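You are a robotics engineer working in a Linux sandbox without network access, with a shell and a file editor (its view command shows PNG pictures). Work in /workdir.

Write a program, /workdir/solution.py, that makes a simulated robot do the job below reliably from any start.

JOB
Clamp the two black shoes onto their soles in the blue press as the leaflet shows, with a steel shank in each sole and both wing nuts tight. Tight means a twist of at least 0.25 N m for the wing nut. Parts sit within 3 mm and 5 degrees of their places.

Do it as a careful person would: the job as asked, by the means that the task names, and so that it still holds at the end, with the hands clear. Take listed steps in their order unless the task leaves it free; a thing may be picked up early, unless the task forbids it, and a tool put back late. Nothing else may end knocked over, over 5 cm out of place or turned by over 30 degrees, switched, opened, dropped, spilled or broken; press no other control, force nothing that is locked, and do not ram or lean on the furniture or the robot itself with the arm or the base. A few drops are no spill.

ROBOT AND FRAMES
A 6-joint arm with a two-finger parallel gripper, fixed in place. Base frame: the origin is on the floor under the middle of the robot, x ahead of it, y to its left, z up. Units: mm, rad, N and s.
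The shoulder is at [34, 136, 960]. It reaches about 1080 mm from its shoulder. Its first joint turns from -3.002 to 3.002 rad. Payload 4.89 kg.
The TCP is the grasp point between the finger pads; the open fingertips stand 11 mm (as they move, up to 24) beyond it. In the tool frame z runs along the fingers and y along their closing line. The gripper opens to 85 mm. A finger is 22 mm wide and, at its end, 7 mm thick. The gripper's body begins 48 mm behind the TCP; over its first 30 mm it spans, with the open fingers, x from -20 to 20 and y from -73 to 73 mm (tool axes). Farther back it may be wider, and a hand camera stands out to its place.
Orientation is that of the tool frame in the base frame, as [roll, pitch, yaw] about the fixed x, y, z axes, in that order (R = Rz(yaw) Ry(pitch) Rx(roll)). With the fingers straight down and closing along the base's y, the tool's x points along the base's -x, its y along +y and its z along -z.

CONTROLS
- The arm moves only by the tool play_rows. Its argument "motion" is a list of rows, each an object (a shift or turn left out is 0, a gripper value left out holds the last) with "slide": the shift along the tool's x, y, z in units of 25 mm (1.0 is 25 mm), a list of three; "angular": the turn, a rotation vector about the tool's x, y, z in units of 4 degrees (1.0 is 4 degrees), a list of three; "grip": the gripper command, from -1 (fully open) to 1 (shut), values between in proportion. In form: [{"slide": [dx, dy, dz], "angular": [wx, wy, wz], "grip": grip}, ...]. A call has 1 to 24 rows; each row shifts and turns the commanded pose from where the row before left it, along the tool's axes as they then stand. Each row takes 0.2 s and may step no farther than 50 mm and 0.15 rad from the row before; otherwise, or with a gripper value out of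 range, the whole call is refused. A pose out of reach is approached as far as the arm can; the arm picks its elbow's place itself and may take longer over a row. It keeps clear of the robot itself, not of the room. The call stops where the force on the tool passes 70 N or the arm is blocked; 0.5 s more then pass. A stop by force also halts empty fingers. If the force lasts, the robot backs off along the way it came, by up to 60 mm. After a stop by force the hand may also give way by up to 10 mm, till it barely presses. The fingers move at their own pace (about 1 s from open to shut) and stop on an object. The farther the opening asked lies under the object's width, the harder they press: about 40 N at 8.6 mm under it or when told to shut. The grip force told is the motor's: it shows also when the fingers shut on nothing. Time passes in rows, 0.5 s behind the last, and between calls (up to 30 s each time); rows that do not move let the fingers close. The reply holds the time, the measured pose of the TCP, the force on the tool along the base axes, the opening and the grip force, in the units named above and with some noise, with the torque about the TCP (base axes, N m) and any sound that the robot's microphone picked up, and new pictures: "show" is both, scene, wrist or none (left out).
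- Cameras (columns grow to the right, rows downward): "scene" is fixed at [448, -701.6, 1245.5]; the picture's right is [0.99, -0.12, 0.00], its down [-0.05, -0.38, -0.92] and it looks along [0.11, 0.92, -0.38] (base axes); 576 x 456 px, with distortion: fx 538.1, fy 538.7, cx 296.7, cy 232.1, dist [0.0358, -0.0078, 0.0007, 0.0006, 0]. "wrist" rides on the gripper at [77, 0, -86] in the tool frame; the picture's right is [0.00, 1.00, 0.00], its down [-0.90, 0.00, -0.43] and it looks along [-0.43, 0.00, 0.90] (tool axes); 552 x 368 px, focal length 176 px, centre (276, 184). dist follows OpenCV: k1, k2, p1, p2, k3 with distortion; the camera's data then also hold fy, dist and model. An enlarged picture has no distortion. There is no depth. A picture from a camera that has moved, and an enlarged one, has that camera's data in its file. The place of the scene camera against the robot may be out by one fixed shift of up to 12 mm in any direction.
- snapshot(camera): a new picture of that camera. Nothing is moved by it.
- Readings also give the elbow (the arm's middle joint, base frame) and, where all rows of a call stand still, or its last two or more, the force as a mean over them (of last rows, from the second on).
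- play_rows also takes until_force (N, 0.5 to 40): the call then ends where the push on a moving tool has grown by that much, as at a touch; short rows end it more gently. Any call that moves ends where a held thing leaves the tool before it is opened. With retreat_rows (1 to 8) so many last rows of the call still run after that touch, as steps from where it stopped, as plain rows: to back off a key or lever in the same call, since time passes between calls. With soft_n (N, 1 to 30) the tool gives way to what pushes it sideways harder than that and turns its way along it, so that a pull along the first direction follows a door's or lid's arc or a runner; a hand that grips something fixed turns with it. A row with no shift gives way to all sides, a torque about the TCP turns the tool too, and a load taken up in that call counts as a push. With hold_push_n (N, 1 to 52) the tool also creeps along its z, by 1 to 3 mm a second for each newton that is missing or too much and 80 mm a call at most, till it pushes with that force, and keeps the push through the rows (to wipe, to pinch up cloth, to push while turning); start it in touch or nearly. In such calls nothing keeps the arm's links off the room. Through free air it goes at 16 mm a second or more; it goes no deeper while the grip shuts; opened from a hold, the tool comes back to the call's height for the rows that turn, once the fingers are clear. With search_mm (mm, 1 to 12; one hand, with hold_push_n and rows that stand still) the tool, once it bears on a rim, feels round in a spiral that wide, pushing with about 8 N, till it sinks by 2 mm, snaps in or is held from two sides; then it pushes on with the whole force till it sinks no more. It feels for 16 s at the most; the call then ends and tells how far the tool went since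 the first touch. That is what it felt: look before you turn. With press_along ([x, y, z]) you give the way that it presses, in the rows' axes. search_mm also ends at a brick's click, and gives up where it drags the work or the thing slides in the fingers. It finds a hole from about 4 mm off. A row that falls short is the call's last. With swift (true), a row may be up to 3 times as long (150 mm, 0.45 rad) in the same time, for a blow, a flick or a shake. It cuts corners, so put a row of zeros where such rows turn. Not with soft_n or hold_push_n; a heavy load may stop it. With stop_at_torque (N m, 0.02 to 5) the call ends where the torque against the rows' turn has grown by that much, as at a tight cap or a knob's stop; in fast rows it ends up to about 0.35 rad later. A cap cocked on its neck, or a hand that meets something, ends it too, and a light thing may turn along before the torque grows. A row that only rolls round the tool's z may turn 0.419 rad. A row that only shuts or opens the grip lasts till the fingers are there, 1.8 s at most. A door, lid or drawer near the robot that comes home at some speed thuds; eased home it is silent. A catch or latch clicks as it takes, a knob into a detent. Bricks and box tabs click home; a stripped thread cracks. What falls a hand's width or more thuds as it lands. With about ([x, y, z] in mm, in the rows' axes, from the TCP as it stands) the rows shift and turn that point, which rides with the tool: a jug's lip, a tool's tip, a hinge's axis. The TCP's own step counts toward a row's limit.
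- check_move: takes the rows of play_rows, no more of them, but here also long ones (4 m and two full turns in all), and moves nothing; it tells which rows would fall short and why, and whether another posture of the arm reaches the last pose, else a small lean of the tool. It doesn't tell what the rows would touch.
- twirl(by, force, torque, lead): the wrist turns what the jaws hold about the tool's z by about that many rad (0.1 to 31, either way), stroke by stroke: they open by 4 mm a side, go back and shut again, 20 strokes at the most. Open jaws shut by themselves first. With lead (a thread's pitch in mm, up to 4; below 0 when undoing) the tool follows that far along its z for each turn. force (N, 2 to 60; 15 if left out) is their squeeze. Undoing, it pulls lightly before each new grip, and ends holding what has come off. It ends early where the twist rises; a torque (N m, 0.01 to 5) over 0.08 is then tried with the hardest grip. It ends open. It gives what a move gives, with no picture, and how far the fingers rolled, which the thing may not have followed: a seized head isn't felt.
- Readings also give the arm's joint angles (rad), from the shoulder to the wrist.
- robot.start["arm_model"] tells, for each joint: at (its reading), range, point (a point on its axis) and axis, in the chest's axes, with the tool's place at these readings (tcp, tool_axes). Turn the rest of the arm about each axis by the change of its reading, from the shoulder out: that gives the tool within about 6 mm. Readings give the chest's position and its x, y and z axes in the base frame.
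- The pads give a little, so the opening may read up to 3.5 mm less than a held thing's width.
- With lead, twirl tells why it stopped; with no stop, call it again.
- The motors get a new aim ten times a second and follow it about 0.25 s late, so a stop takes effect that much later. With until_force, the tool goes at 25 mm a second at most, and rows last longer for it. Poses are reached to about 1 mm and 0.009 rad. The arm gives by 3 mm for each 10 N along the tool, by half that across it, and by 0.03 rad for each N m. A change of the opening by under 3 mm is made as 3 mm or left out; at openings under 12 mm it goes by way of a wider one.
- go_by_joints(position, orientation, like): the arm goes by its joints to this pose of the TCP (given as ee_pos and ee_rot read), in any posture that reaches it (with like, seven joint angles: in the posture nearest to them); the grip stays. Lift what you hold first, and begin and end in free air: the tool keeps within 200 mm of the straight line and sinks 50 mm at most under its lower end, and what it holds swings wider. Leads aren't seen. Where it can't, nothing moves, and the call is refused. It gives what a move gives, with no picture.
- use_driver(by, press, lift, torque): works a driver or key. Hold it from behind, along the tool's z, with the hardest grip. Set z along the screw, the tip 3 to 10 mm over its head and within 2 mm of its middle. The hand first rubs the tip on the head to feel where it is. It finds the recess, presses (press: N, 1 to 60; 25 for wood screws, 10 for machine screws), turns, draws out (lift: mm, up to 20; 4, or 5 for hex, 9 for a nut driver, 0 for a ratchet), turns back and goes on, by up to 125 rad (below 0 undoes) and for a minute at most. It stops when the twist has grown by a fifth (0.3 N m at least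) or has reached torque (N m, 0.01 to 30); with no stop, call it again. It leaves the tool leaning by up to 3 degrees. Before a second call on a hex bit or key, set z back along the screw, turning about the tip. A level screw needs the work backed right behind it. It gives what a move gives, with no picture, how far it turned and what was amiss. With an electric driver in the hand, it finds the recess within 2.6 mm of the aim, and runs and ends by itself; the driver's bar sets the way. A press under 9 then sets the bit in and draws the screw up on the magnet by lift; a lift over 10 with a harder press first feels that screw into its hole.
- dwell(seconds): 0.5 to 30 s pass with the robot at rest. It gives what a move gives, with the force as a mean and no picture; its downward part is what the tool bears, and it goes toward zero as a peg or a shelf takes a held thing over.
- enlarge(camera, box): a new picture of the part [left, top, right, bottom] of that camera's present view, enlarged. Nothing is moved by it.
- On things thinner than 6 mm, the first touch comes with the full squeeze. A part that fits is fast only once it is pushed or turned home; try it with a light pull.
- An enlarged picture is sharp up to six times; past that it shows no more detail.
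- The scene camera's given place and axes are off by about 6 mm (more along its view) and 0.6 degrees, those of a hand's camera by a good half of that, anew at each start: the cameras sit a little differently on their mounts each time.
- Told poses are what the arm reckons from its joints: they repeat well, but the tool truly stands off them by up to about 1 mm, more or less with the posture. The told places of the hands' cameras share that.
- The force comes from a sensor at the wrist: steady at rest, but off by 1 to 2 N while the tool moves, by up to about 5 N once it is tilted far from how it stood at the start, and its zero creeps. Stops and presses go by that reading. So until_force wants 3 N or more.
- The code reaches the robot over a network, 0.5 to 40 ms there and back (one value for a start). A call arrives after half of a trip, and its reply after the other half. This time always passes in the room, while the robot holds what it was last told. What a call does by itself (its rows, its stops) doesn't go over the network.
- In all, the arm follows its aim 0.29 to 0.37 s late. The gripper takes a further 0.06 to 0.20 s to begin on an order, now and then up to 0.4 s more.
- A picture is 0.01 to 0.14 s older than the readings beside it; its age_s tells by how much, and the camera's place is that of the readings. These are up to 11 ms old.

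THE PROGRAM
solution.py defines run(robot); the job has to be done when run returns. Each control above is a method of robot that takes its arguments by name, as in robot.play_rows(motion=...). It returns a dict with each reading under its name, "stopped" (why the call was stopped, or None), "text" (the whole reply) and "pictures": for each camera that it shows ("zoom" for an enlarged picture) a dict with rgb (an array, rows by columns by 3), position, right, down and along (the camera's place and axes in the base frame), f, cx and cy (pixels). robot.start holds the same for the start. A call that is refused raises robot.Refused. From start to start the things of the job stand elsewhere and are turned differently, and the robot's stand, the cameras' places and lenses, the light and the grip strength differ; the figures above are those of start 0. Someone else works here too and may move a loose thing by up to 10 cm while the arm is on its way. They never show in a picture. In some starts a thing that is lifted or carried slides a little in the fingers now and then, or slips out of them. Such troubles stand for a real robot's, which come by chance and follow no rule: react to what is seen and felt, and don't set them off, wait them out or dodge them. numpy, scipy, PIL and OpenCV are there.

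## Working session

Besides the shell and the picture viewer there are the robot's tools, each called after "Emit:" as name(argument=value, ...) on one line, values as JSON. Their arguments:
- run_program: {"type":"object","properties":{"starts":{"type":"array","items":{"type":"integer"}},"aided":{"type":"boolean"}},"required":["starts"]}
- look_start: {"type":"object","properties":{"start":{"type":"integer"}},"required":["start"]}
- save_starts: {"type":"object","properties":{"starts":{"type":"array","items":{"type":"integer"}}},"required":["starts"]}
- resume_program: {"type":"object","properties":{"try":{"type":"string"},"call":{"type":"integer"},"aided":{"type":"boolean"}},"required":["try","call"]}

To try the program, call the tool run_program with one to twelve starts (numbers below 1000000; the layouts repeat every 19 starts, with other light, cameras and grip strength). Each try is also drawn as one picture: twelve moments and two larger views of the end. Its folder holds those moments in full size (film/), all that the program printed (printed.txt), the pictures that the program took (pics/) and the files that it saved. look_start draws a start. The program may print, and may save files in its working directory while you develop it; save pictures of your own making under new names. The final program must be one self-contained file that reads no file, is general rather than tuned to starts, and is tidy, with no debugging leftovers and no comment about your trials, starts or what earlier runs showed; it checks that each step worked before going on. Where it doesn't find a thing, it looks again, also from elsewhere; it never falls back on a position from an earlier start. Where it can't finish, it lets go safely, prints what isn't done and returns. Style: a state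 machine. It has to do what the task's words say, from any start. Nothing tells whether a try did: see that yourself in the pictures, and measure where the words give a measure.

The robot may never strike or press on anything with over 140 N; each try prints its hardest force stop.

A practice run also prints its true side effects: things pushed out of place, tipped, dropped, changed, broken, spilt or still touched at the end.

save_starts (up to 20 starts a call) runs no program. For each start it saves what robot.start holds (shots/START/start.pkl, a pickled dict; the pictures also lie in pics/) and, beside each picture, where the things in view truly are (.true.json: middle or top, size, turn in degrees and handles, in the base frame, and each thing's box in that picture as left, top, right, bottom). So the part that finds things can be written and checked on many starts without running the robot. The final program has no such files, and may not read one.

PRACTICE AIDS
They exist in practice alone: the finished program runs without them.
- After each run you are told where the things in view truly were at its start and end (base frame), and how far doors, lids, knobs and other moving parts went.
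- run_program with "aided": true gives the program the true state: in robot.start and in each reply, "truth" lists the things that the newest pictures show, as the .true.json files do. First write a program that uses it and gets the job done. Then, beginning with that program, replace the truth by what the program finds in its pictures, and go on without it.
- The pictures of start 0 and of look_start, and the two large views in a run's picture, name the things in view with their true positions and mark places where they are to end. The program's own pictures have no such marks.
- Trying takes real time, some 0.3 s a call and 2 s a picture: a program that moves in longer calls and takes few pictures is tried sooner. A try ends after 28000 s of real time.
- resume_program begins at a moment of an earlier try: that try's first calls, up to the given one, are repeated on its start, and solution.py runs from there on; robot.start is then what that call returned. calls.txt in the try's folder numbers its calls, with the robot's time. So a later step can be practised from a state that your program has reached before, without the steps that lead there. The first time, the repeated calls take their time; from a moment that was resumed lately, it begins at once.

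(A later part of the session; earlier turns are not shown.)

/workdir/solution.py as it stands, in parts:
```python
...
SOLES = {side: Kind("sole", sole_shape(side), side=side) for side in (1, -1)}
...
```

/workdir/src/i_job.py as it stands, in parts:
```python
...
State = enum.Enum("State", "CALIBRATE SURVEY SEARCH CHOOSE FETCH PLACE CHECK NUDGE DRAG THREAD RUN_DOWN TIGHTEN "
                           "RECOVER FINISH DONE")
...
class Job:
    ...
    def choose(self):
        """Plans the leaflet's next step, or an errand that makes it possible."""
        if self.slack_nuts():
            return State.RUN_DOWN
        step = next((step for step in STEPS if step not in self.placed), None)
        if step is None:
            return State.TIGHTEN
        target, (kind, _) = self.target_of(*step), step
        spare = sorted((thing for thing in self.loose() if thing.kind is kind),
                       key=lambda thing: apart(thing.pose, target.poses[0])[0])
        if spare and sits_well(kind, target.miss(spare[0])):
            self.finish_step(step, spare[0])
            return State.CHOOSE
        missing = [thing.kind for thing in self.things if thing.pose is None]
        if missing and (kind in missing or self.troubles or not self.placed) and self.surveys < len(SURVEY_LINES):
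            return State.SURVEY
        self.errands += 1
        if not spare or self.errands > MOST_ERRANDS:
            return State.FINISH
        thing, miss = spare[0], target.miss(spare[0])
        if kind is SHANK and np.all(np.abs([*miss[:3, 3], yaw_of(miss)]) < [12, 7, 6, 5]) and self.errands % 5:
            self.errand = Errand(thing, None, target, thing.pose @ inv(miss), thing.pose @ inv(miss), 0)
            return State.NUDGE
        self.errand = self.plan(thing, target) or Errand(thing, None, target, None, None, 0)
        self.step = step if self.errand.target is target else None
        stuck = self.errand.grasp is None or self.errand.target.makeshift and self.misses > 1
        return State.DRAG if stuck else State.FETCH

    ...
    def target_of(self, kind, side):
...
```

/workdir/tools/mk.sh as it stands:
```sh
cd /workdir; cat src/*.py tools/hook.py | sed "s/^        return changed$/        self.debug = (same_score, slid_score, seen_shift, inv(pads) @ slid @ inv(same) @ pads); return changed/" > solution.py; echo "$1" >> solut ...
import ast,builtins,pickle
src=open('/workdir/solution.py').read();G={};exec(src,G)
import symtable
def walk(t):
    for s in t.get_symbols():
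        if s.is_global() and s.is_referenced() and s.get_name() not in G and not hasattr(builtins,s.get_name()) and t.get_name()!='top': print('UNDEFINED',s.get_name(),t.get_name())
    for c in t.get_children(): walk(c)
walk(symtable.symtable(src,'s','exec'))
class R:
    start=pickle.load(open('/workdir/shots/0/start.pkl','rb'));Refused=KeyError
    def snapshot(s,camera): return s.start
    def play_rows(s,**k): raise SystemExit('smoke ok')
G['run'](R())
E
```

Emit:
resume_program(try="060_start421", call=199, aided=true)

```text
start 421: the program ran to its end; ended at 341 s after 20 calls; force stops 0; side effects: none; picture: runs/065_start421/film.png
truly, at the start (base frame, mm): left gum cup sole middle [278.0, 560.0, 746.0], turned 45.0 degrees; left black shoe without sole middle [207.0, 642.0, 777.0], turned 44.0 degrees; press saddle middle [54.0, 684.0, 752.0], turned -150.0 degrees; steel shank middle [60.0, 524.0, 759.0], turned -45.0 degrees; press washer middle [119.0, 465.0, 759.0], turned -45.0 degrees; right gum cup sole middle [634.0, 182.0, 746.0], turned 45.0 degrees; right black shoe without sole middle [709.0, 107.0, 777.0], turned 45.0 degrees; press saddle middle [788.0, 14.0, 759.0], turned -30.0 degrees; steel shank middle [502.0, 76.0, 759.0], turned -47.0 degrees; press washer middle [559.0, 15.0, 759.0], turned -47.0 degrees; press beam middle [278.0, 439.0, 749.0], turned 45.0 degrees; wing nut middle [275.0, 549.0, 757.0], turned -170.0 degrees; wing nut middle [715.0, -96.0, 751.0], turned 92.0 degrees; right hardware board middle [547.0, 28.0, 752.0], turned -47.0 degrees; leaflet middle [567.0, 479.0, 873.0], turned -45.0 degrees
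truly, at the end (base frame, mm): left gum cup sole middle [372.0, 353.0, 768.0], turned 45.0 degrees; left black shoe without sole middle [207.0, 642.0, 777.0], turned 44.0 degrees; press saddle middle [54.0, 684.0, 752.0], turned -150.0 degrees; steel shank middle [424.0, 260.0, 767.0], turned -134.0 degrees; press washer middle [119.0, 465.0, 759.0], turned -45.0 degrees; right gum cup sole middle [442.0, 284.0, 768.0], turned 45.0 degrees; right black shoe without sole middle [709.0, 107.0, 777.0], turned 45.0 degrees; press saddle middle [788.0, 14.0, 759.0], turned -30.0 degrees; steel shank middle [348.0, 334.0, 767.0], turned 45.0 degrees; press washer middle [559.0, 15.0, 759.0], turned -47.0 degrees; press beam middle [278.0, 439.0, 749.0], turned 45.0 degrees; wing nut middle [223.0, 445.0, 751.0], turned -135.0 degrees; wing nut middle [715.0, -96.0, 751.0], turned 92.0 degrees; leaflet middle [567.0, 479.0, 873.0], turned -45.0 degrees; left hardware board middle [106.0, 478.0, 752.0], turned -45.0 degrees
truly, parts that move: heel end flap of the upper turns from 110 (shut) to 0 (open) degrees: -0 at the start, -0 to -0 on the way, -0 at the end; far heel flap of the upper turns from 110 (shut) to 0 (open) degrees: -0 at the start, -0 to -0 on the way, -0 at the end
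1 Not done: the left wing nut is not tight; the right wing nut is not tight
```

```bash
cd /workdir; for r in $(ls -d runs/*_start421 | tail -2); do echo $r; cut -c1-160 $r/log.txt | grep -v "NEWPOS\|   play" | tail -14; done
```

```text
runs/064_start421
 59 == CHECK cpu 26 
 65   #9 settle shank v [15] -30.2 -50.6 26.7 2.5 -0.0 -0.3 s=0.85 | err [-0.3  0.3  0.4] -0.4 tilt 0
 65 == CHOOSE cpu 26 
 65 == NUDGE cpu 26 
 70 == CHECK cpu 27 
 76   #11 settle shank v [17] -30.2 -50.9 26.1 2.0 0.1 -0.4 s=0.91 | err [-0.3  0.  -0.3] -0.5 tilt 0
 76 == CHOOSE cpu 27 
 76 == NUDGE cpu 27 
 81 == CHECK cpu 27 
 87   #13 settle shank v [19] -30.4 -50.8 26.6 0.0 0.0 -0.3 s=0.90 | err [-0.5  0.2  0.3] -0.5 tilt 0
 87 == CHOOSE cpu 28 
 87 == FINISH cpu 28 
 90 PRINT Not done: the right shank is not in place; the left wing nut is not tight; the right wing nut is not tight
 90 cpu 28
runs/065_start421
  0 == SEARCH cpu 0 
  0 == CHECK cpu 0 
  6   #1 settle shank v [1] -32.7 -52.7 27.9 -0.6 2.5 0.5 s=0.93 | err [-0.6  0.4  0.6] 0.3 tilt 2
  6 == CHOOSE cpu 1 
  6 == NUDGE cpu 1 
 11 == CHECK cpu 1 
 17   #3 settle shank v [3] -29.9 -52.9 26.1 -0.0 0.0 0.5 s=0.94 | err [-0.7  0.2 -0.2] -0.6 tilt 0
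 17 == CHOOSE cpu 1 
 17 == CHOOSE cpu 1 
 17 == FINISH cpu 1 
 20 PRINT Not done: the left wing nut is not tight; the right wing nut is not tight
 20 cpu 1
```

```bash
cd /workdir; export OMP_NUM_THREADS=1; python3 - <<'E'
def sub(p,a,b):
    s=open(p).read();assert s.count(a)==1,(p,a);open(p,'w').write(s.replace(a,b))
sub('src/i_job.py','target, (kind, _) = self.target_of(*step), step','target, (kind, side) = self.target_of(*step), step')
sub('src/i_job.py','''            return State.NUDGE
''','''            self.handled.append(self.placed[SOLES[side], side])
            return State.NUDGE
''')
E
bash tools/mk.sh >/dev/null; cat /tmp/rs.txt >> solution.py; echo "MOST_ERRANDS=4" >> solution.py
```

```text
smoke ok
```

Emit:
resume_program(try="060_start421", call=220, aided=true)

```text
start 421: the program ran to its end; ended at 451 s after 63 calls; force stops 0; side effects: none; picture: runs/066_start421/film.png
truly, at the start (base frame, mm): left gum cup sole middle [278.0, 560.0, 746.0], turned 45.0 degrees; left black shoe without sole middle [207.0, 642.0, 777.0], turned 44.0 degrees; press saddle middle [54.0, 684.0, 752.0], turned -150.0 degrees; steel shank middle [60.0, 524.0, 759.0], turned -45.0 degrees; press washer middle [119.0, 465.0, 759.0], turned -45.0 degrees; right gum cup sole middle [634.0, 182.0, 746.0], turned 45.0 degrees; right black shoe without sole middle [709.0, 107.0, 777.0], turned 45.0 degrees; press saddle middle [788.0, 14.0, 759.0], turned -30.0 degrees; steel shank middle [502.0, 76.0, 759.0], turned -47.0 degrees; press washer middle [559.0, 15.0, 759.0], turned -47.0 degrees; press beam middle [278.0, 439.0, 749.0], turned 45.0 degrees; wing nut middle [275.0, 549.0, 757.0], turned -170.0 degrees; wing nut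 middle [715.0, -96.0, 751.0], turned 92.0 degrees; right hardware board middle [547.0, 28.0, 752.0], turned -47.0 degrees; leaflet middle [567.0, 479.0, 873.0], turned -45.0 degrees
truly, at the end (base frame, mm): left gum cup sole middle [372.0, 353.0, 768.0], turned 45.0 degrees; left black shoe without sole middle [207.0, 642.0, 777.0], turned 44.0 degrees; press saddle middle [54.0, 684.0, 752.0], turned -150.0 degrees; steel shank middle [421.0, 260.0, 767.0], turned -135.0 degrees; press washer middle [119.0, 465.0, 759.0], turned -45.0 degrees; right gum cup sole middle [441.0, 284.0, 768.0], turned 45.0 degrees; right black shoe without sole middle [709.0, 107.0, 777.0], turned 45.0 degrees; press saddle middle [788.0, 14.0, 759.0], turned -30.0 degrees; steel shank middle [348.0, 334.0, 767.0], turned 45.0 degrees; press washer middle [559.0, 15.0, 759.0], turned -47.0 degrees; press beam middle [278.0, 439.0, 749.0], turned 45.0 degrees; wing nut middle [223.0, 445.0, 751.0], turned -135.0 degrees; wing nut middle [715.0, -96.0, 751.0], turned 92.0 degrees; leaflet middle [567.0, 479.0, 873.0], turned -45.0 degrees; left hardware board middle [106.0, 478.0, 752.0], turned -45.0 degrees
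2 Not done: the left wing nut is not tight; the right wing nut is not tight
```

```bash
cd /workdir; for r in $(ls -d runs/*_start421 | tail -1); do echo $r; cut -c1-160 $r/log.txt | grep -v "NEWPOS\|   play" | tail -16; done
```

```text
runs/066_start421
 23   #3 search shank v [6] -118.3 67.3 22.9 -31.1 -11.0 90.3 s=0.56 | err [-88.1  14.1  -3.6] -89.8 tilt 0
 27 SOUGHT shank [-30 -53  25] true ([-31, -47, 29], 21) NOT FOUND
 37   #4 search shank v [9] -31.3 -46.9 28.6 11.1 -1.1 1.6 s=0.91 | err [ 0.  -0.4  0.2] 0.5 tilt 21
 43   #5 search shank v [11] -31.2 -46.5 28.3 19.3 -0.6 1.5 s=0.88 | err [ 0.1 -0.1 -0.1] 0.4 tilt 21
 43 SOUGHT shank [-34 -53  33] true ([-31, -47, 29], 21) found 19 | err [ 0.1 -0.1 -0.1] 0.4 
 43 == CHECK cpu 26 
 43 == CHOOSE cpu 26 
 43 == NUDGE cpu 26 
 48 == CHECK cpu 26 
 54   #7 settle shank v [13] -31.4 -50.6 26.6 2.3 0.2 -0.4 s=0.92 | err [-0.1  0.4  0.3] -0.5 tilt 0
 60   #9 settle sole v [15] -0.4 -48.2 22.7 -0.0 0.0 0.0 s=0.79 | err [-0.2  0.5  0.1] -0.1 tilt 0
 60 == CHOOSE cpu 27 
 60 == CHOOSE cpu 27 
 60 == FINISH cpu 27 
 63 PRINT Not done: the left wing nut is not tight; the right wing nut is not tight
 63 cpu 27
```

```bash
cd /workdir; cat src/*.py > solution.py; awk 'length>120' solution.py | wc -l; cp solution.py tools/final_067.py; cp -r src src_067; grep -c "pickle\|open(" solution.py
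```

```text
0
0
```

Emit:
run_program(starts=[422,423,424,425,426,427])

```text
start 422: the program ran to its end; ended at 1471 s after 821 calls; force stops 0; side effects: none; picture: runs/067_start422/film.png
truly, at the start (base frame, mm): left gum cup sole middle [270.0, 546.0, 746.0], turned 45.0 degrees; left black shoe without sole middle [192.0, 618.0, 777.0], turned 43.0 degrees; press saddle middle [36.0, 701.0, 752.0], turned 41.0 degrees; steel shank middle [60.0, 524.0, 759.0], turned -45.0 degrees; press washer middle [119.0, 465.0, 759.0], turned -45.0 degrees; right gum cup sole middle [634.0, 182.0, 746.0], turned 45.0 degrees; right black shoe without sole middle [712.0, 112.0, 777.0], turned 41.0 degrees; press saddle middle [822.0, 61.0, 752.0], turned 53.0 degrees; steel shank middle [534.0, 45.0, 759.0], turned -45.0 degrees; press washer middle [593.0, -15.0, 759.0], turned -45.0 degrees; press beam middle [278.0, 439.0, 749.0], turned 45.0 degrees; wing nut middle [57.0, 453.0, 751.0], turned 159.0 degrees; wing nut middle [453.0, 86.0, 751.0], turned -11.0 degrees; left saddle rest middle [113.0, 658.0, 766.0], turned 45.0 degrees; left hardware board middle [106.0, 478.0, 752.0], turned -45.0 degrees
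truly, at the end (base frame, mm): left gum cup sole middle [373.0, 354.0, 768.0], turned 45.0 degrees; left black shoe without sole middle [372.0, 354.0, 806.0], turned 45.0 degrees; press saddle middle [370.0, 354.0, 828.0], turned 45.0 degrees; press washer middle [310.0, 387.0, 878.0], turned -67.0 degrees; right gum cup sole middle [442.0, 284.0, 768.0], turned 46.0 degrees; right black shoe without sole middle [442.0, 285.0, 806.0], turned 46.0 degrees; press saddle middle [441.0, 283.0, 828.0], turned 45.0 degrees; press washer middle [475.0, 223.0, 878.0], turned -14.0 degrees; press beam middle [394.0, 304.0, 868.0], turned -45.0 degrees; wing nut middle [311.0, 386.0, 891.0], turned 127.0 degrees; wing nut middle [475.0, 222.0, 891.0], turned 127.0 degrees; leaflet middle [567.0, 479.0, 873.0], turned -45.0 degrees; right hardware board middle [581.0, -2.0, 752.0], turned -45.0 degrees; right saddle rest middle [746.0, 24.0, 766.0], turned 45.0 degrees
truly, parts that move: far heel flap of the upper turns from 110 (shut) to 0 (open) degrees: -0 at the start, -0 to -0 on the way, -0 at the end; near heel flap of the upper turns from 110 (shut) to 0 (open) degrees: -0 at the start, -0 to -0 on the way, -0 at the end; heel end flap of the upper turns from 110 (shut) to 0 (open) degrees: -0 at the start, -0 to -0 on the way, -0 at the end
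the right wing nut bears 0.68 N m
the left wing nut bears 0.55 N m
the right wing nut bears 0.69 N m
Done.

start 423: the program ran to its end; ended at 1499 s after 849 calls; force stops 0; side effects: none; picture: runs/067_start423/film.png
truly, at the start (base frame, mm): left gum cup sole middle [341.0, 758.0, 746.0], turned 45.0 degrees; left black shoe without sole middle [266.0, 833.0, 777.0], turned 45.0 degrees; press saddle middle [231.0, 950.0, 758.0], turned 5.0 degrees; steel shank middle [130.0, 736.0, 759.0], turned -45.0 degrees; press washer middle [190.0, 677.0, 759.0], turned -45.0 degrees; right gum cup sole middle [705.0, 394.0, 746.0], turned 45.0 degrees; right black shoe without sole middle [796.0, 331.0, 777.0], turned 46.0 degrees; press saddle middle [855.0, 223.0, 752.0], turned 34.0 degrees; steel shank middle [594.0, 243.0, 759.0], turned -44.0 degrees; press washer middle [654.0, 184.0, 759.0], turned -44.0 degrees; press beam middle [345.0, 642.0, 749.0], turned 46.0 degrees; wing nut middle [97.0, 885.0, 751.0], turned -152.0 degrees; wing nut middle [651.0, 454.0, 751.0], turned 98.0 degrees; right hardware board middle [641.0, 197.0, 752.0], turned -44.0 degrees; right saddle rest middle [817.0, 237.0, 766.0], turned 45.0 degrees
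truly, at the end (base frame, mm): left gum cup sole middle [443.0, 565.0, 768.0], turned 44.0 degrees; left black shoe without sole middle [442.0, 563.0, 806.0], turned 44.0 degrees; press saddle middle [440.0, 564.0, 828.0], turned 45.0 degrees; press washer middle [381.0, 599.0, 878.0], turned -67.0 degrees; right gum cup sole middle [513.0, 496.0, 768.0], turned 45.0 degrees; right black shoe without sole middle [512.0, 495.0, 806.0], turned 45.0 degrees; press saddle middle [511.0, 494.0, 828.0], turned 45.0 degrees; press washer middle [546.0, 434.0, 878.0], turned -13.0 degrees; press beam middle [464.0, 516.0, 868.0], turned -45.0 degrees; wing nut middle [546.0, 435.0, 891.0], turned 128.0 degrees; wing nut middle [381.0, 599.0, 891.0], turned 131.0 degrees; leaflet middle [638.0, 691.0, 873.0], turned -45.0 degrees; right hardware board middle [641.0, 197.0, 752.0], turned -44.0 degrees; right saddle rest middle [817.0, 237.0, 766.0], turned 45.0 degrees
truly, parts that move: far heel flap of the upper turns from 110 (shut) to 0 (open) degrees: -0 at the start, -0 to -0 on the way, -0 at the end; heel end flap of the upper turns from 110 (shut) to 0 (open) degrees: -0 at the start, -0 to -0 on the way, -0 at the end
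the right wing nut bears 0.61 N m
the left wing nut bears 0.56 N m
the right wing nut bears 0.55 N m
Done.

start 424: the program ran to its end; ended at 1647 s after 894 calls; force stops 0; side effects: none; picture: runs/067_start424/film.png
truly, at the start (base frame, mm): left gum cup sole middle [199.0, 617.0, 746.0], turned 45.0 degrees; left black shoe without sole middle [129.0, 691.0, 777.0], turned 48.0 degrees; press saddle middle [10.0, 761.0, 757.0], turned -137.0 degrees; steel shank middle [-11.0, 595.0, 759.0], turned -45.0 degrees; press washer middle [48.0, 536.0, 759.0], turned -45.0 degrees; right gum cup sole middle [563.0, 253.0, 746.0], turned 45.0 degrees; right black shoe without sole middle [644.0, 188.0, 777.0], turned 44.0 degrees; press saddle middle [738.0, 121.0, 752.0], turned 77.0 degrees; steel shank middle [424.0, 134.0, 759.0], turned -45.0 degrees; press washer middle [483.0, 74.0, 759.0], turned -45.0 degrees; press beam middle [203.0, 505.0, 749.0], turned 46.0 degrees; wing nut middle [59.0, 454.0, 751.0], turned 129.0 degrees; wing nut middle [605.0, -23.0, 751.0], turned -20.0 degrees; left saddle rest middle [43.0, 745.0, 766.0], turned 39.0 degrees; left hardware board middle [36.0, 548.0, 752.0], turned -45.0 degrees
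truly, at the end (base frame, mm): left gum cup sole middle [302.0, 424.0, 768.0], turned 45.0 degrees; left black shoe without sole middle [301.0, 424.0, 806.0], turned 45.0 degrees; press saddle middle [300.0, 424.0, 828.0], turned 45.0 degrees; press washer middle [240.0, 458.0, 878.0], turned -68.0 degrees; right gum cup sole middle [371.0, 355.0, 768.0], turned 46.0 degrees; right black shoe without sole middle [370.0, 355.0, 806.0], turned 46.0 degrees; press saddle middle [370.0, 353.0, 828.0], turned 45.0 degrees; press washer middle [404.0, 293.0, 878.0], turned -15.0 degrees; press beam middle [322.0, 375.0, 868.0], turned 135.0 degrees; wing nut middle [240.0, 457.0, 891.0], turned 132.0 degrees; wing nut middle [404.0, 293.0, 891.0], turned 124.0 degrees; leaflet middle [497.0, 550.0, 873.0], turned -45.0 degrees; right hardware board middle [470.0, 87.0, 752.0], turned -45.0 degrees; right saddle rest middle [676.0, 95.0, 766.0], turned 45.0 degrees
truly, parts that move: heel end flap of the upper turns from 110 (shut) to 0 (open) degrees: -0 at the start, -0 to -0 on the way, -0 at the end; far heel flap of the upper turns from 110 (shut) to 0 (open) degrees: -0 at the start, -0 to -0 on the way, -0 at the end; near heel flap of the upper turns from 110 (shut) to 0 (open) degrees: -0 at the start, -0 to -0 on the way, -0 at the end
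the right wing nut bears 0.67 N m
the left wing nut bears 0.63 N m
the right wing nut bears 0.84 N m
Done.

start 425: the program ran to its end; ended at 1930 s after 1087 calls; force stops 0; side effects: none; picture: runs/067_start425/film.png
truly, at the start (base frame, mm): left gum cup sole middle [412.0, 687.0, 746.0], turned 45.0 degrees; left black shoe without sole middle [337.0, 762.0, 777.0], turned 45.0 degrees; press saddle middle [294.0, 863.0, 757.0], turned -141.0 degrees; steel shank middle [170.0, 699.0, 759.0], turned -44.0 degrees; press washer middle [231.0, 640.0, 759.0], turned -44.0 degrees; right gum cup sole middle [785.0, 326.0, 746.0], turned 45.0 degrees; right black shoe without sole middle [868.0, 256.0, 777.0], turned 45.0 degrees; press saddle middle [967.0, 216.0, 752.0], turned 44.0 degrees; steel shank middle [693.0, 172.0, 759.0], turned -48.0 degrees; press washer middle [750.0, 110.0, 759.0], turned -48.0 degrees; press beam middle [420.0, 580.0, 749.0], turned 45.0 degrees; wing nut middle [208.0, 874.0, 751.0], turned 107.0 degrees; wing nut middle [733.0, 382.0, 751.0], turned 132.0 degrees; left hardware board middle [218.0, 653.0, 752.0], turned -44.0 degrees
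truly, at the end (base frame, mm): left gum cup sole middle [514.0, 495.0, 768.0], turned 45.0 degrees; left black shoe without sole middle [514.0, 496.0, 806.0], turned 45.0 degrees; press saddle middle [512.0, 495.0, 828.0], turned 45.0 degrees; press washer middle [452.0, 528.0, 878.0], turned -68.0 degrees; right gum cup sole middle [583.0, 426.0, 768.0], turned 45.0 degrees; right black shoe without sole middle [583.0, 426.0, 806.0], turned 45.0 degrees; press saddle middle [583.0, 424.0, 828.0], turned 45.0 degrees; press washer middle [617.0, 364.0, 878.0], turned -20.0 degrees; press beam middle [535.0, 445.0, 868.0], turned -45.0 degrees; wing nut middle [616.0, 364.0, 891.0], turned 127.0 degrees; wing nut middle [452.0, 528.0, 891.0], turned -48.0 degrees; leaflet middle [709.0, 620.0, 873.0], turned -45.0 degrees; right hardware board middle [738.0, 123.0, 752.0], turned -48.0 degrees; right saddle rest middle [888.0, 166.0, 766.0], turned 45.0 degrees
truly, parts that move: heel end flap of the upper turns from 110 (shut) to 0 (open) degrees: -0 at the start, -0 to -0 on the way, -0 at the end; far heel flap of the upper turns from 110 (shut) to 0 (open) degrees: -0 at the start, -0 to -0 on the way, -0 at the end
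FETCH: the shank has slipped out of the fingers
PLACE: the beam has slipped out of the fingers
PLACE: the washer does not go home
PLACE: the wing nut has slipped out of the fingers
the right wing nut bears 0.62 N m
the left wing nut bears 0.50 N m
the right wing nut bears 0.64 N m
Done.

start 426: the program ran to its end; ended at 1448 s after 828 calls; force stops 0; side effects: none; picture: runs/067_start426/film.png
truly, at the start (base frame, mm): left gum cup sole middle [374.0, 593.0, 746.0], turned 45.0 degrees; left black shoe without sole middle [292.0, 653.0, 777.0], turned 45.0 degrees; press saddle middle [311.0, 827.0, 752.0], turned 24.0 degrees; steel shank middle [156.0, 560.0, 759.0], turned -48.0 degrees; press washer middle [212.0, 497.0, 759.0], turned -48.0 degrees; right gum cup sole middle [740.0, 217.0, 746.0], turned 45.0 degrees; right black shoe without sole middle [822.0, 143.0, 777.0], turned 44.0 degrees; press saddle middle [969.0, 82.0, 752.0], turned -134.0 degrees; steel shank middle [625.0, 100.0, 759.0], turned -45.0 degrees; press washer middle [685.0, 41.0, 759.0], turned -45.0 degrees; press beam middle [378.0, 475.0, 749.0], turned 46.0 degrees; wing nut middle [361.0, 568.0, 757.0], turned 3.0 degrees; wing nut middle [601.0, 205.0, 751.0], turned -17.0 degrees
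truly, at the end (base frame, mm): left gum cup sole middle [478.0, 388.0, 768.0], turned 45.0 degrees; left black shoe without sole middle [478.0, 387.0, 806.0], turned 45.0 degrees; press saddle middle [476.0, 387.0, 828.0], turned 45.0 degrees; press washer middle [417.0, 422.0, 878.0], turned -80.0 degrees; right gum cup sole middle [548.0, 318.0, 768.0], turned 46.0 degrees; right black shoe without sole middle [548.0, 319.0, 806.0], turned 46.0 degrees; press saddle middle [548.0, 317.0, 828.0], turned 45.0 degrees; press washer middle [581.0, 258.0, 878.0], turned -8.0 degrees; press beam middle [499.0, 339.0, 868.0], turned -45.0 degrees; wing nut middle [417.0, 422.0, 891.0], turned 128.0 degrees; wing nut middle [581.0, 258.0, 891.0], turned -51.0 degrees; leaflet middle [673.0, 514.0, 873.0], turned -45.0 degrees; right hardware board middle [672.0, 53.0, 752.0], turned -45.0 degrees; right saddle rest middle [852.0, 60.0, 766.0], turned 45.0 degrees
truly, parts that move: far heel flap of the upper turns from 110 (shut) to 0 (open) degrees: -0 at the start, -0 to -0 on the way, -0 at the end; heel end flap of the upper turns from 110 (shut) to 0 (open) degrees: -0 at the start, -0 to -0 on the way, -0 at the end
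the right wing nut bears 0.51 N m
the left wing nut bears 0.57 N m
the right wing nut bears 0.62 N m
Done.

start 427: the program ran to its end; ended at 1873 s after 984 calls; force stops 0; side effects: none; picture: runs/067_start427/film.png
truly, at the start (base frame, mm): left gum cup sole middle [643.0, 350.0, 746.0], turned 2.0 degrees; left black shoe without sole middle [627.0, 451.0, 777.0], turned 0.0 degrees; press saddle middle [677.0, 564.0, 757.0], turned -16.0 degrees; steel shank middle [459.0, 495.0, 759.0], turned -92.0 degrees; press washer middle [456.0, 411.0, 759.0], turned -92.0 degrees; right gum cup sole middle [627.0, -170.0, 746.0], turned 0.0 degrees; right black shoe without sole middle [627.0, -276.0, 777.0], turned 0.0 degrees; press saddle middle [568.0, -417.0, 759.0], turned -111.0 degrees; steel shank middle [454.0, -174.0, 759.0], turned -92.0 degrees; press washer middle [451.0, -258.0, 759.0], turned -92.0 degrees; press beam middle [555.0, 265.0, 749.0], turned 0.0 degrees; wing nut middle [421.0, 55.0, 751.0], turned -90.0 degrees; wing nut middle [700.0, -166.0, 757.0], turned 70.0 degrees; right hardware board middle [452.0, -240.0, 752.0], turned -92.0 degrees; right saddle rest middle [595.0, -360.0, 766.0], turned 0.0 degrees; far heel flap of the upper middle [538.0, -533.0, 806.0], turned to -0.0 degrees (shut 110.0, open 0.0)
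truly, at the end (base frame, mm): left gum cup sole middle [562.0, 136.0, 768.0], turned 0.0 degrees; left black shoe without sole middle [562.0, 136.0, 806.0], turned 0.0 degrees; press saddle middle [560.0, 138.0, 828.0], turned 0.0 degrees; press washer middle [543.0, 204.0, 879.0], turned -111.0 degrees; right gum cup sole middle [563.0, 39.0, 768.0], turned 1.0 degrees; right black shoe without sole middle [562.0, 39.0, 806.0], turned 1.0 degrees; press saddle middle [561.0, 38.0, 828.0], turned 0.0 degrees; press washer middle [543.0, -28.0, 879.0], turned -64.0 degrees; press beam middle [543.0, 89.0, 869.0], turned 90.0 degrees; wing nut middle [543.0, 204.0, 891.0], turned -24.0 degrees; wing nut middle [543.0, -28.0, 891.0], turned -28.0 degrees; leaflet middle [790.0, 88.0, 873.0], turned -90.0 degrees; right hardware board middle [452.0, -240.0, 752.0], turned -92.0 degrees; right saddle rest middle [597.0, -363.0, 766.0], turned -2.0 degrees
truly, parts that move: far heel flap of the upper turns from 110 (shut) to 0 (open) degrees: -0 at the start, -0 to -0 on the way, -0 at the end; heel end flap of the upper turns from 110 (shut) to 0 (open) degrees: -0 at the start, -0 to -0 on the way, -0 at the end; far waist flap of the upper turns from 110 (shut) to 0 (open) degrees: -0 at the start, -0 to -0 on the way, -0 at the end
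FETCH: the wing nut has slipped out of the fingers
FETCH: something is in the way to the wing nut
PLACE: the wing nut has slipped out of the fingers
the right wing nut bears 0.54 N m
the left wing nut bears 0.54 N m
the right wing nut bears 0.66 N m
Done.
```

Emit:
run_program(starts=[428,429,430,431,432,433])

```text
start 428: the program ran to its end; ended at 1718 s after 985 calls; force stops 0; side effects: none; picture: runs/068_start428/film.png
truly, at the start (base frame, mm): left gum cup sole middle [341.0, 687.0, 746.0], turned 45.0 degrees; left black shoe without sole middle [264.0, 764.0, 777.0], turned 48.0 degrees; press saddle middle [160.0, 846.0, 752.0], turned -143.0 degrees; steel shank middle [130.0, 666.0, 759.0], turned -45.0 degrees; press washer middle [190.0, 606.0, 759.0], turned -45.0 degrees; right gum cup sole middle [705.0, 323.0, 746.0], turned 45.0 degrees; right black shoe without sole middle [793.0, 262.0, 777.0], turned 45.0 degrees; press saddle middle [873.0, 182.0, 756.0], turned -31.0 degrees; steel shank middle [583.0, 192.0, 759.0], turned -47.0 degrees; press washer middle [640.0, 130.0, 759.0], turned -47.0 degrees; press beam middle [349.0, 580.0, 749.0], turned 45.0 degrees; wing nut middle [309.0, 664.0, 757.0], turned -18.0 degrees; wing nut middle [538.0, 267.0, 751.0], turned -43.0 degrees; right hardware board middle [628.0, 143.0, 752.0], turned -47.0 degrees
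truly, at the end (base frame, mm): left gum cup sole middle [443.0, 495.0, 768.0], turned 45.0 degrees; left black shoe without sole middle [444.0, 494.0, 806.0], turned 45.0 degrees; press saddle middle [442.0, 494.0, 828.0], turned 45.0 degrees; press washer middle [382.0, 528.0, 878.0], turned -70.0 degrees; right gum cup sole middle [513.0, 426.0, 768.0], turned 45.0 degrees; right black shoe without sole middle [513.0, 425.0, 806.0], turned 45.0 degrees; press saddle middle [513.0, 424.0, 828.0], turned 45.0 degrees; press washer middle [546.0, 363.0, 878.0], turned -19.0 degrees; press beam middle [464.0, 446.0, 868.0], turned -45.0 degrees; wing nut middle [546.0, 364.0, 891.0], turned -53.0 degrees; wing nut middle [381.0, 528.0, 891.0], turned 126.0 degrees; leaflet middle [638.0, 620.0, 873.0], turned -45.0 degrees; right hardware board middle [628.0, 143.0, 752.0], turned -47.0 degrees; right saddle rest middle [817.0, 166.0, 766.0], turned 45.0 degrees
truly, parts that move: far heel flap of the upper turns from 110 (shut) to 0 (open) degrees: -0 at the start, -0 to -0 on the way, -0 at the end; heel end flap of the upper turns from 110 (shut) to 0 (open) degrees: -0 at the start, -0 to -0 on the way, -0 at the end
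FETCH: the shoe has nearly slipped out of the fingers
PLACE: the shoe has slipped out of the fingers
the right wing nut bears 0.53 N m
the left wing nut bears 0.84 N m
the right wing nut bears 0.71 N m
Done.

start 429: the program ran to its end; ended at 1342 s after 757 calls; force stops 0; side effects: none; picture: runs/068_start429/film.png
truly, at the start (base frame, mm): left gum cup sole middle [341.0, 617.0, 746.0], turned 45.0 degrees; left black shoe without sole middle [266.0, 691.0, 777.0], turned 45.0 degrees; press saddle middle [163.0, 751.0, 777.0], turned 65.0 degrees; steel shank middle [130.0, 595.0, 759.0], turned -45.0 degrees; press washer middle [190.0, 536.0, 759.0], turned -45.0 degrees; right gum cup sole middle [705.0, 253.0, 746.0], turned 45.0 degrees; right black shoe without sole middle [779.0, 179.0, 777.0], turned 44.0 degrees; press saddle middle [806.0, 37.0, 759.0], turned 139.0 degrees; steel shank middle [572.0, 139.0, 759.0], turned -49.0 degrees; press washer middle [627.0, 75.0, 759.0], turned -49.0 degrees; press beam middle [342.0, 500.0, 749.0], turned 46.0 degrees; wing nut middle [206.0, 483.0, 759.0], turned 80.0 degrees; wing nut middle [501.0, 200.0, 751.0], turned -5.0 degrees; right hardware board middle [615.0, 89.0, 752.0], turned -49.0 degrees
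truly, at the end (base frame, mm): left gum cup sole middle [443.0, 425.0, 768.0], turned 45.0 degrees; left black shoe without sole middle [443.0, 424.0, 806.0], turned 45.0 degrees; press saddle middle [441.0, 424.0, 828.0], turned 45.0 degrees; press washer middle [381.0, 458.0, 878.0], turned -66.0 degrees; right gum cup sole middle [513.0, 355.0, 768.0], turned 45.0 degrees; right black shoe without sole middle [512.0, 355.0, 806.0], turned 45.0 degrees; press saddle middle [511.0, 354.0, 828.0], turned 45.0 degrees; press washer middle [546.0, 293.0, 878.0], turned -15.0 degrees; press beam middle [464.0, 375.0, 868.0], turned -45.0 degrees; wing nut middle [381.0, 457.0, 891.0], turned 134.0 degrees; wing nut middle [546.0, 293.0, 891.0], turned 128.0 degrees; leaflet middle [638.0, 550.0, 873.0], turned -45.0 degrees; right hardware board middle [615.0, 89.0, 752.0], turned -49.0 degrees; right saddle rest middle [817.0, 95.0, 766.0], turned 45.0 degrees
truly, parts that move: heel end flap of the upper turns from 110 (shut) to 0 (open) degrees: -0 at the start, -0 to -0 on the way, -0 at the end; far heel flap of the upper turns from 110 (shut) to 0 (open) degrees: -0 at the start, -0 to -0 on the way, -0 at the end
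the right wing nut bears 0.55 N m
the left wing nut bears 0.52 N m
the right wing nut bears 0.53 N m
Done.

start 430: the program ran to its end; ended at 1660 s after 875 calls; force stops 0; side effects: none; picture: runs/068_start430/film.png
truly, at the start (base frame, mm): left gum cup sole middle [412.0, 617.0, 746.0], turned 45.0 degrees; left black shoe without sole middle [337.0, 700.0, 777.0], turned 48.0 degrees; press saddle middle [268.0, 751.0, 777.0], turned 47.0 degrees; steel shank middle [202.0, 592.0, 759.0], turned -51.0 degrees; press washer middle [256.0, 527.0, 759.0], turned -51.0 degrees; right gum cup sole middle [776.0, 253.0, 746.0], turned 45.0 degrees; right black shoe without sole middle [889.0, 213.0, 777.0], turned 43.0 degrees; press saddle middle [912.0, 69.0, 777.0], turned 51.0 degrees; steel shank middle [632.0, 147.0, 759.0], turned -45.0 degrees; press washer middle [691.0, 87.0, 759.0], turned -45.0 degrees; press beam middle [420.0, 509.0, 749.0], turned 45.0 degrees; wing nut middle [393.0, 624.0, 757.0], turned -166.0 degrees; wing nut middle [818.0, 299.0, 757.0], turned -154.0 degrees; right hardware board middle [679.0, 100.0, 752.0], turned -45.0 degrees
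truly, at the end (base frame, mm): left gum cup sole middle [513.0, 424.0, 768.0], turned 45.0 degrees; left black shoe without sole middle [514.0, 424.0, 806.0], turned 45.0 degrees; press saddle middle [512.0, 424.0, 828.0], turned 45.0 degrees; press washer middle [452.0, 457.0, 878.0], turned -86.0 degrees; right gum cup sole middle [583.0, 354.0, 768.0], turned 46.0 degrees; right black shoe without sole middle [583.0, 355.0, 806.0], turned 46.0 degrees; press saddle middle [583.0, 352.0, 828.0], turned 45.0 degrees; press washer middle [617.0, 293.0, 878.0], turned -8.0 degrees; press beam middle [535.0, 375.0, 868.0], turned -45.0 degrees; wing nut middle [616.0, 293.0, 891.0], turned -55.0 degrees; wing nut middle [452.0, 457.0, 891.0], turned 131.0 degrees; leaflet middle [709.0, 550.0, 873.0], turned -45.0 degrees; right hardware board middle [679.0, 100.0, 752.0], turned -45.0 degrees
truly, parts that move: far heel flap of the upper turns from 110 (shut) to 0 (open) degrees: -0 at the start, -0 to -0 on the way, -0 at the end; near heel flap of the upper turns from 110 (shut) to 0 (open) degrees: -0 at the start, -0 to -0 on the way, -0 at the end; heel end flap of the upper turns from 110 (shut) to 0 (open) degrees: -0 at the start, -0 to -0 on the way, -0 at the end
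PLACE: the wing nut has slipped out of the fingers
FETCH: the wing nut has slipped out of the fingers
the right wing nut bears 0.85 N m
the left wing nut bears 0.57 N m
the right wing nut bears 0.56 N m
Done.

start 431: the program ran to its end; ended at 1554 s after 858 calls; force stops 0; side effects: none; picture: runs/068_start431/film.png
truly, at the start (base frame, mm): left gum cup sole middle [376.0, 652.0, 746.0], turned 45.0 degrees; left black shoe without sole middle [352.0, 777.0, 777.0], turned 41.0 degrees; press saddle middle [188.0, 792.0, 756.0], turned -134.0 degrees; steel shank middle [145.0, 620.0, 759.0], turned -43.0 degrees; press washer middle [206.0, 562.0, 759.0], turned -43.0 degrees; right gum cup sole middle [748.0, 288.0, 746.0], turned 44.0 degrees; right black shoe without sole middle [868.0, 261.0, 777.0], turned 44.0 degrees; press saddle middle [876.0, 115.0, 777.0], turned 57.0 degrees; steel shank middle [601.0, 178.0, 759.0], turned -48.0 degrees; press washer middle [657.0, 116.0, 759.0], turned -48.0 degrees; press beam middle [384.0, 545.0, 749.0], turned 45.0 degrees; wing nut middle [354.0, 651.0, 757.0], turned 18.0 degrees; wing nut middle [622.0, 257.0, 751.0], turned -21.0 degrees
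truly, at the end (base frame, mm): left gum cup sole middle [478.0, 459.0, 768.0], turned 44.0 degrees; left black shoe without sole middle [478.0, 459.0, 806.0], turned 45.0 degrees; press saddle middle [476.0, 458.0, 828.0], turned 45.0 degrees; press washer middle [417.0, 492.0, 878.0], turned -79.0 degrees; right gum cup sole middle [548.0, 389.0, 768.0], turned 45.0 degrees; right black shoe without sole middle [548.0, 389.0, 806.0], turned 45.0 degrees; press saddle middle [548.0, 388.0, 828.0], turned 45.0 degrees; press washer middle [581.0, 328.0, 878.0], turned -37.0 degrees; press beam middle [498.0, 411.0, 868.0], turned -45.0 degrees; wing nut middle [417.0, 492.0, 891.0], turned 130.0 degrees; wing nut middle [581.0, 328.0, 891.0], turned 126.0 degrees; leaflet middle [673.0, 585.0, 873.0], turned -45.0 degrees; right hardware board middle [645.0, 129.0, 752.0], turned -48.0 degrees
truly, parts that move: far heel flap of the upper turns from 110 (shut) to 0 (open) degrees: -0 at the start, -0 to -0 on the way, -0 at the end; near heel flap of the upper turns from 110 (shut) to 0 (open) degrees: -0 at the start, -0 to -0 on the way, -0 at the end; heel end flap of the upper turns from 110 (shut) to 0 (open) degrees: -0 at the start, -0 to -0 on the way, -0 at the end
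FETCH: the saddle is not where it should be
PLACE: the wing nut has slipped out of the fingers
the right wing nut bears 0.51 N m
the left wing nut bears 0.61 N m
the right wing nut bears 0.55 N m
Done.

start 432: the program ran to its end; ended at 1501 s after 824 calls; force stops 0; side effects: none; picture: runs/068_start432/film.png
truly, at the start (base frame, mm): left gum cup sole middle [266.0, 694.0, 746.0], turned 46.0 degrees; left black shoe without sole middle [223.0, 797.0, 777.0], turned 44.0 degrees; press saddle middle [40.0, 792.0, 777.0], turned 44.0 degrees; steel shank middle [37.0, 665.0, 759.0], turned -38.0 degrees; press washer middle [103.0, 614.0, 759.0], turned -38.0 degrees; right gum cup sole middle [634.0, 323.0, 746.0], turned 45.0 degrees; right black shoe without sole middle [719.0, 257.0, 777.0], turned 46.0 degrees; press saddle middle [836.0, 186.0, 756.0], turned -125.0 degrees; steel shank middle [509.0, 191.0, 759.0], turned -47.0 degrees; press washer middle [567.0, 130.0, 759.0], turned -47.0 degrees; press beam middle [278.0, 580.0, 749.0], turned 45.0 degrees; wing nut middle [276.0, 714.0, 757.0], turned 123.0 degrees; wing nut middle [504.0, 300.0, 751.0], turned 134.0 degrees; leaflet middle [567.0, 620.0, 873.0], turned -45.0 degrees; right hardware board middle [554.0, 143.0, 752.0], turned -47.0 degrees
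truly, at the end (base frame, mm): left gum cup sole middle [372.0, 494.0, 768.0], turned 45.0 degrees; left black shoe without sole middle [373.0, 494.0, 806.0], turned 44.0 degrees; press saddle middle [371.0, 494.0, 828.0], turned 45.0 degrees; press washer middle [310.0, 528.0, 878.0], turned -68.0 degrees; right gum cup sole middle [442.0, 426.0, 768.0], turned 45.0 degrees; right black shoe without sole middle [441.0, 426.0, 806.0], turned 45.0 degrees; press saddle middle [441.0, 424.0, 828.0], turned 45.0 degrees; press washer middle [475.0, 364.0, 878.0], turned -17.0 degrees; press beam middle [392.0, 446.0, 868.0], turned 135.0 degrees; wing nut middle [475.0, 364.0, 891.0], turned 128.0 degrees; wing nut middle [311.0, 528.0, 891.0], turned -49.0 degrees; leaflet middle [567.0, 620.0, 873.0], turned -45.0 degrees; right hardware board middle [554.0, 143.0, 752.0], turned -47.0 degrees; right saddle rest middle [756.0, 177.0, 766.0], turned 45.0 degrees
truly, parts that move: heel end flap of the upper turns from 110 (shut) to 0 (open) degrees: -0 at the start, -0 to -0 on the way, -0 at the end; far heel flap of the upper turns from 110 (shut) to 0 (open) degrees: -0 at the start, -0 to -0 on the way, -0 at the end
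CHECK: the saddle is not where it should be
FETCH: the wing nut has slipped out of the fingers
the right wing nut bears 0.54 N m
the left wing nut bears 0.55 N m
the right wing nut bears 0.57 N m
Done.

start 433: the program ran to its end; ended at 1285 s after 709 calls; force stops 0; side effects: none; picture: runs/068_start433/film.png
truly, at the start (base frame, mm): left gum cup sole middle [363.0, 642.0, 746.0], turned 45.0 degrees; left black shoe without sole middle [322.0, 744.0, 777.0], turned 44.0 degrees; press saddle middle [294.0, 834.0, 777.0], turned 45.0 degrees; steel shank middle [138.0, 630.0, 759.0], turned -42.0 degrees; press washer middle [200.0, 573.0, 759.0], turned -42.0 degrees; right gum cup sole middle [744.0, 288.0, 746.0], turned 45.0 degrees; right black shoe without sole middle [815.0, 213.0, 777.0], turned 45.0 degrees; press saddle middle [978.0, 197.0, 756.0], turned -139.0 degrees; steel shank middle [587.0, 211.0, 759.0], turned -47.0 degrees; press washer middle [644.0, 150.0, 759.0], turned -47.0 degrees; press beam middle [384.0, 545.0, 749.0], turned 45.0 degrees; wing nut middle [172.0, 726.0, 751.0], turned -157.0 degrees; wing nut middle [736.0, 301.0, 758.0], turned 129.0 degrees; left hardware board middle [186.0, 585.0, 752.0], turned -42.0 degrees
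truly, at the end (base frame, mm): left gum cup sole middle [478.0, 459.0, 768.0], turned 44.0 degrees; left black shoe without sole middle [478.0, 459.0, 806.0], turned 44.0 degrees; press saddle middle [476.0, 459.0, 828.0], turned 45.0 degrees; press washer middle [417.0, 493.0, 878.0], turned -81.0 degrees; right gum cup sole middle [548.0, 390.0, 768.0], turned 46.0 degrees; right black shoe without sole middle [548.0, 390.0, 806.0], turned 46.0 degrees; press saddle middle [548.0, 387.0, 828.0], turned 45.0 degrees; press washer middle [581.0, 328.0, 878.0], turned -19.0 degrees; press beam middle [499.0, 410.0, 868.0], turned -45.0 degrees; wing nut middle [581.0, 328.0, 891.0], turned -52.0 degrees; wing nut middle [417.0, 492.0, 891.0], turned -55.0 degrees; right hardware board middle [632.0, 163.0, 752.0], turned -47.0 degrees; leaflet middle [673.0, 585.0, 873.0], turned -45.0 degrees; right saddle rest middle [852.0, 130.0, 766.0], turned 45.0 degrees
truly, parts that move: heel end flap of the upper turns from 110 (shut) to 0 (open) degrees: -0 at the start, -0 to -0 on the way, -0 at the end; far heel flap of the upper turns from 110 (shut) to 0 (open) degrees: -0 at the start, -0 to -0 on the way, -0 at the end
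the right wing nut bears 0.55 N m
the left wing nut bears 0.56 N m
the right wing nut bears 0.71 N m
Done.
```

```bash
cd /workdir; export OMP_NUM_THREADS=1; cat tools/shk.py; python3 tools/shk.py '{"422":[393,304.5,45],"423":[463.5,516.5,45],"424":[322,375,45],"425":[534.5,446,45],"426":[499,340,45],"427":[543,88,0]}' 067; cp v/shk.png v/shk67.png; python3 tools/shk.py '{"428":[464,446,45],"429":[464,375,45],"430":[534.5,375,45],"431":[499,410,45],"432":[393,446,45],"433":[499,410,45]}' 068; cp v/shk.png v/shk68.png; cmp solution.py tools/final_067.py && echo same
```

```text
# shk.py RUNS : for each try, the last two views of each sole's recess before the shoe covers it -> v/shk.png
import sys,glob,json,numpy as np,cv2
rows=[]
LEAF=json.loads(sys.argv[1])
for d in sorted(sum([glob.glob(f'runs/{a}*') for a in sys.argv[2:]],[])):
    s=d.split("start")[1]
    if s not in LEAF: continue
    x,y,yaw=LEAF[s];a=np.radians(yaw)
    R=np.array([[np.cos(a),-np.sin(a),0],[np.sin(a),np.cos(a),0],[0,0,1]]);o=np.array([x,y,740.])+19.8*R[:,0]
    X,Y=np.meshgrid(np.arange(-55,55,.4),np.arange(20,-20,-.4));row=[]
    for side in(1,-1):
        P=np.dstack([X-30.4,Y+side*53.4,0*X+27.5])@R.T+o;got=[]
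        for f in sorted(glob.glob(d+'/pics/*zoom.json'))[:130]:
            c=json.load(open(f));L=(P-c['position'])@np.c_[c['right'],c['down'],c['along']]
            if L[...,2].min()<30: continue
            px=(L[...,:2]/L[...,2:]*c['f']+[c['cx']-.5,c['cy']-.5]).astype(np.float32)
            im=cv2.imread(f[:-4]+'png');h,w=im.shape[:2]
            if np.abs(px[50,137]/[w,h]-.5).max()>.3: continue
            t=cv2.remap(im,px,None,cv2.INTER_CUBIC);b=np.r_[t[12:25,60:200],t[75:88,60:200]].reshape(-1,3).astype(float)
            m=t[42:58,60:215].reshape(-1,3).astype(float)
            if np.mean((b[:,2]>1.9*b[:,0])&(b[:,1]>1.3*b[:,0])&(b[:,2]>1.25*b[:,1])&(b[:,2]>35))>.8 and np.median(m[:,2]/(m[:,0]+1))<1.5:
                cv2.putText(t,f'{s} {"LR"[side<0]} {f.split("/")[-1][:3]}',(2,12),0,.4,(255,255,255));got.append(t)
        row+=([np.zeros(X.shape+(3,),np.uint8)]*2+got)[-2:]
    rows.append(np.hstack(row))
cv2.imwrite('v/shk.png',np.vstack(rows))
same
```

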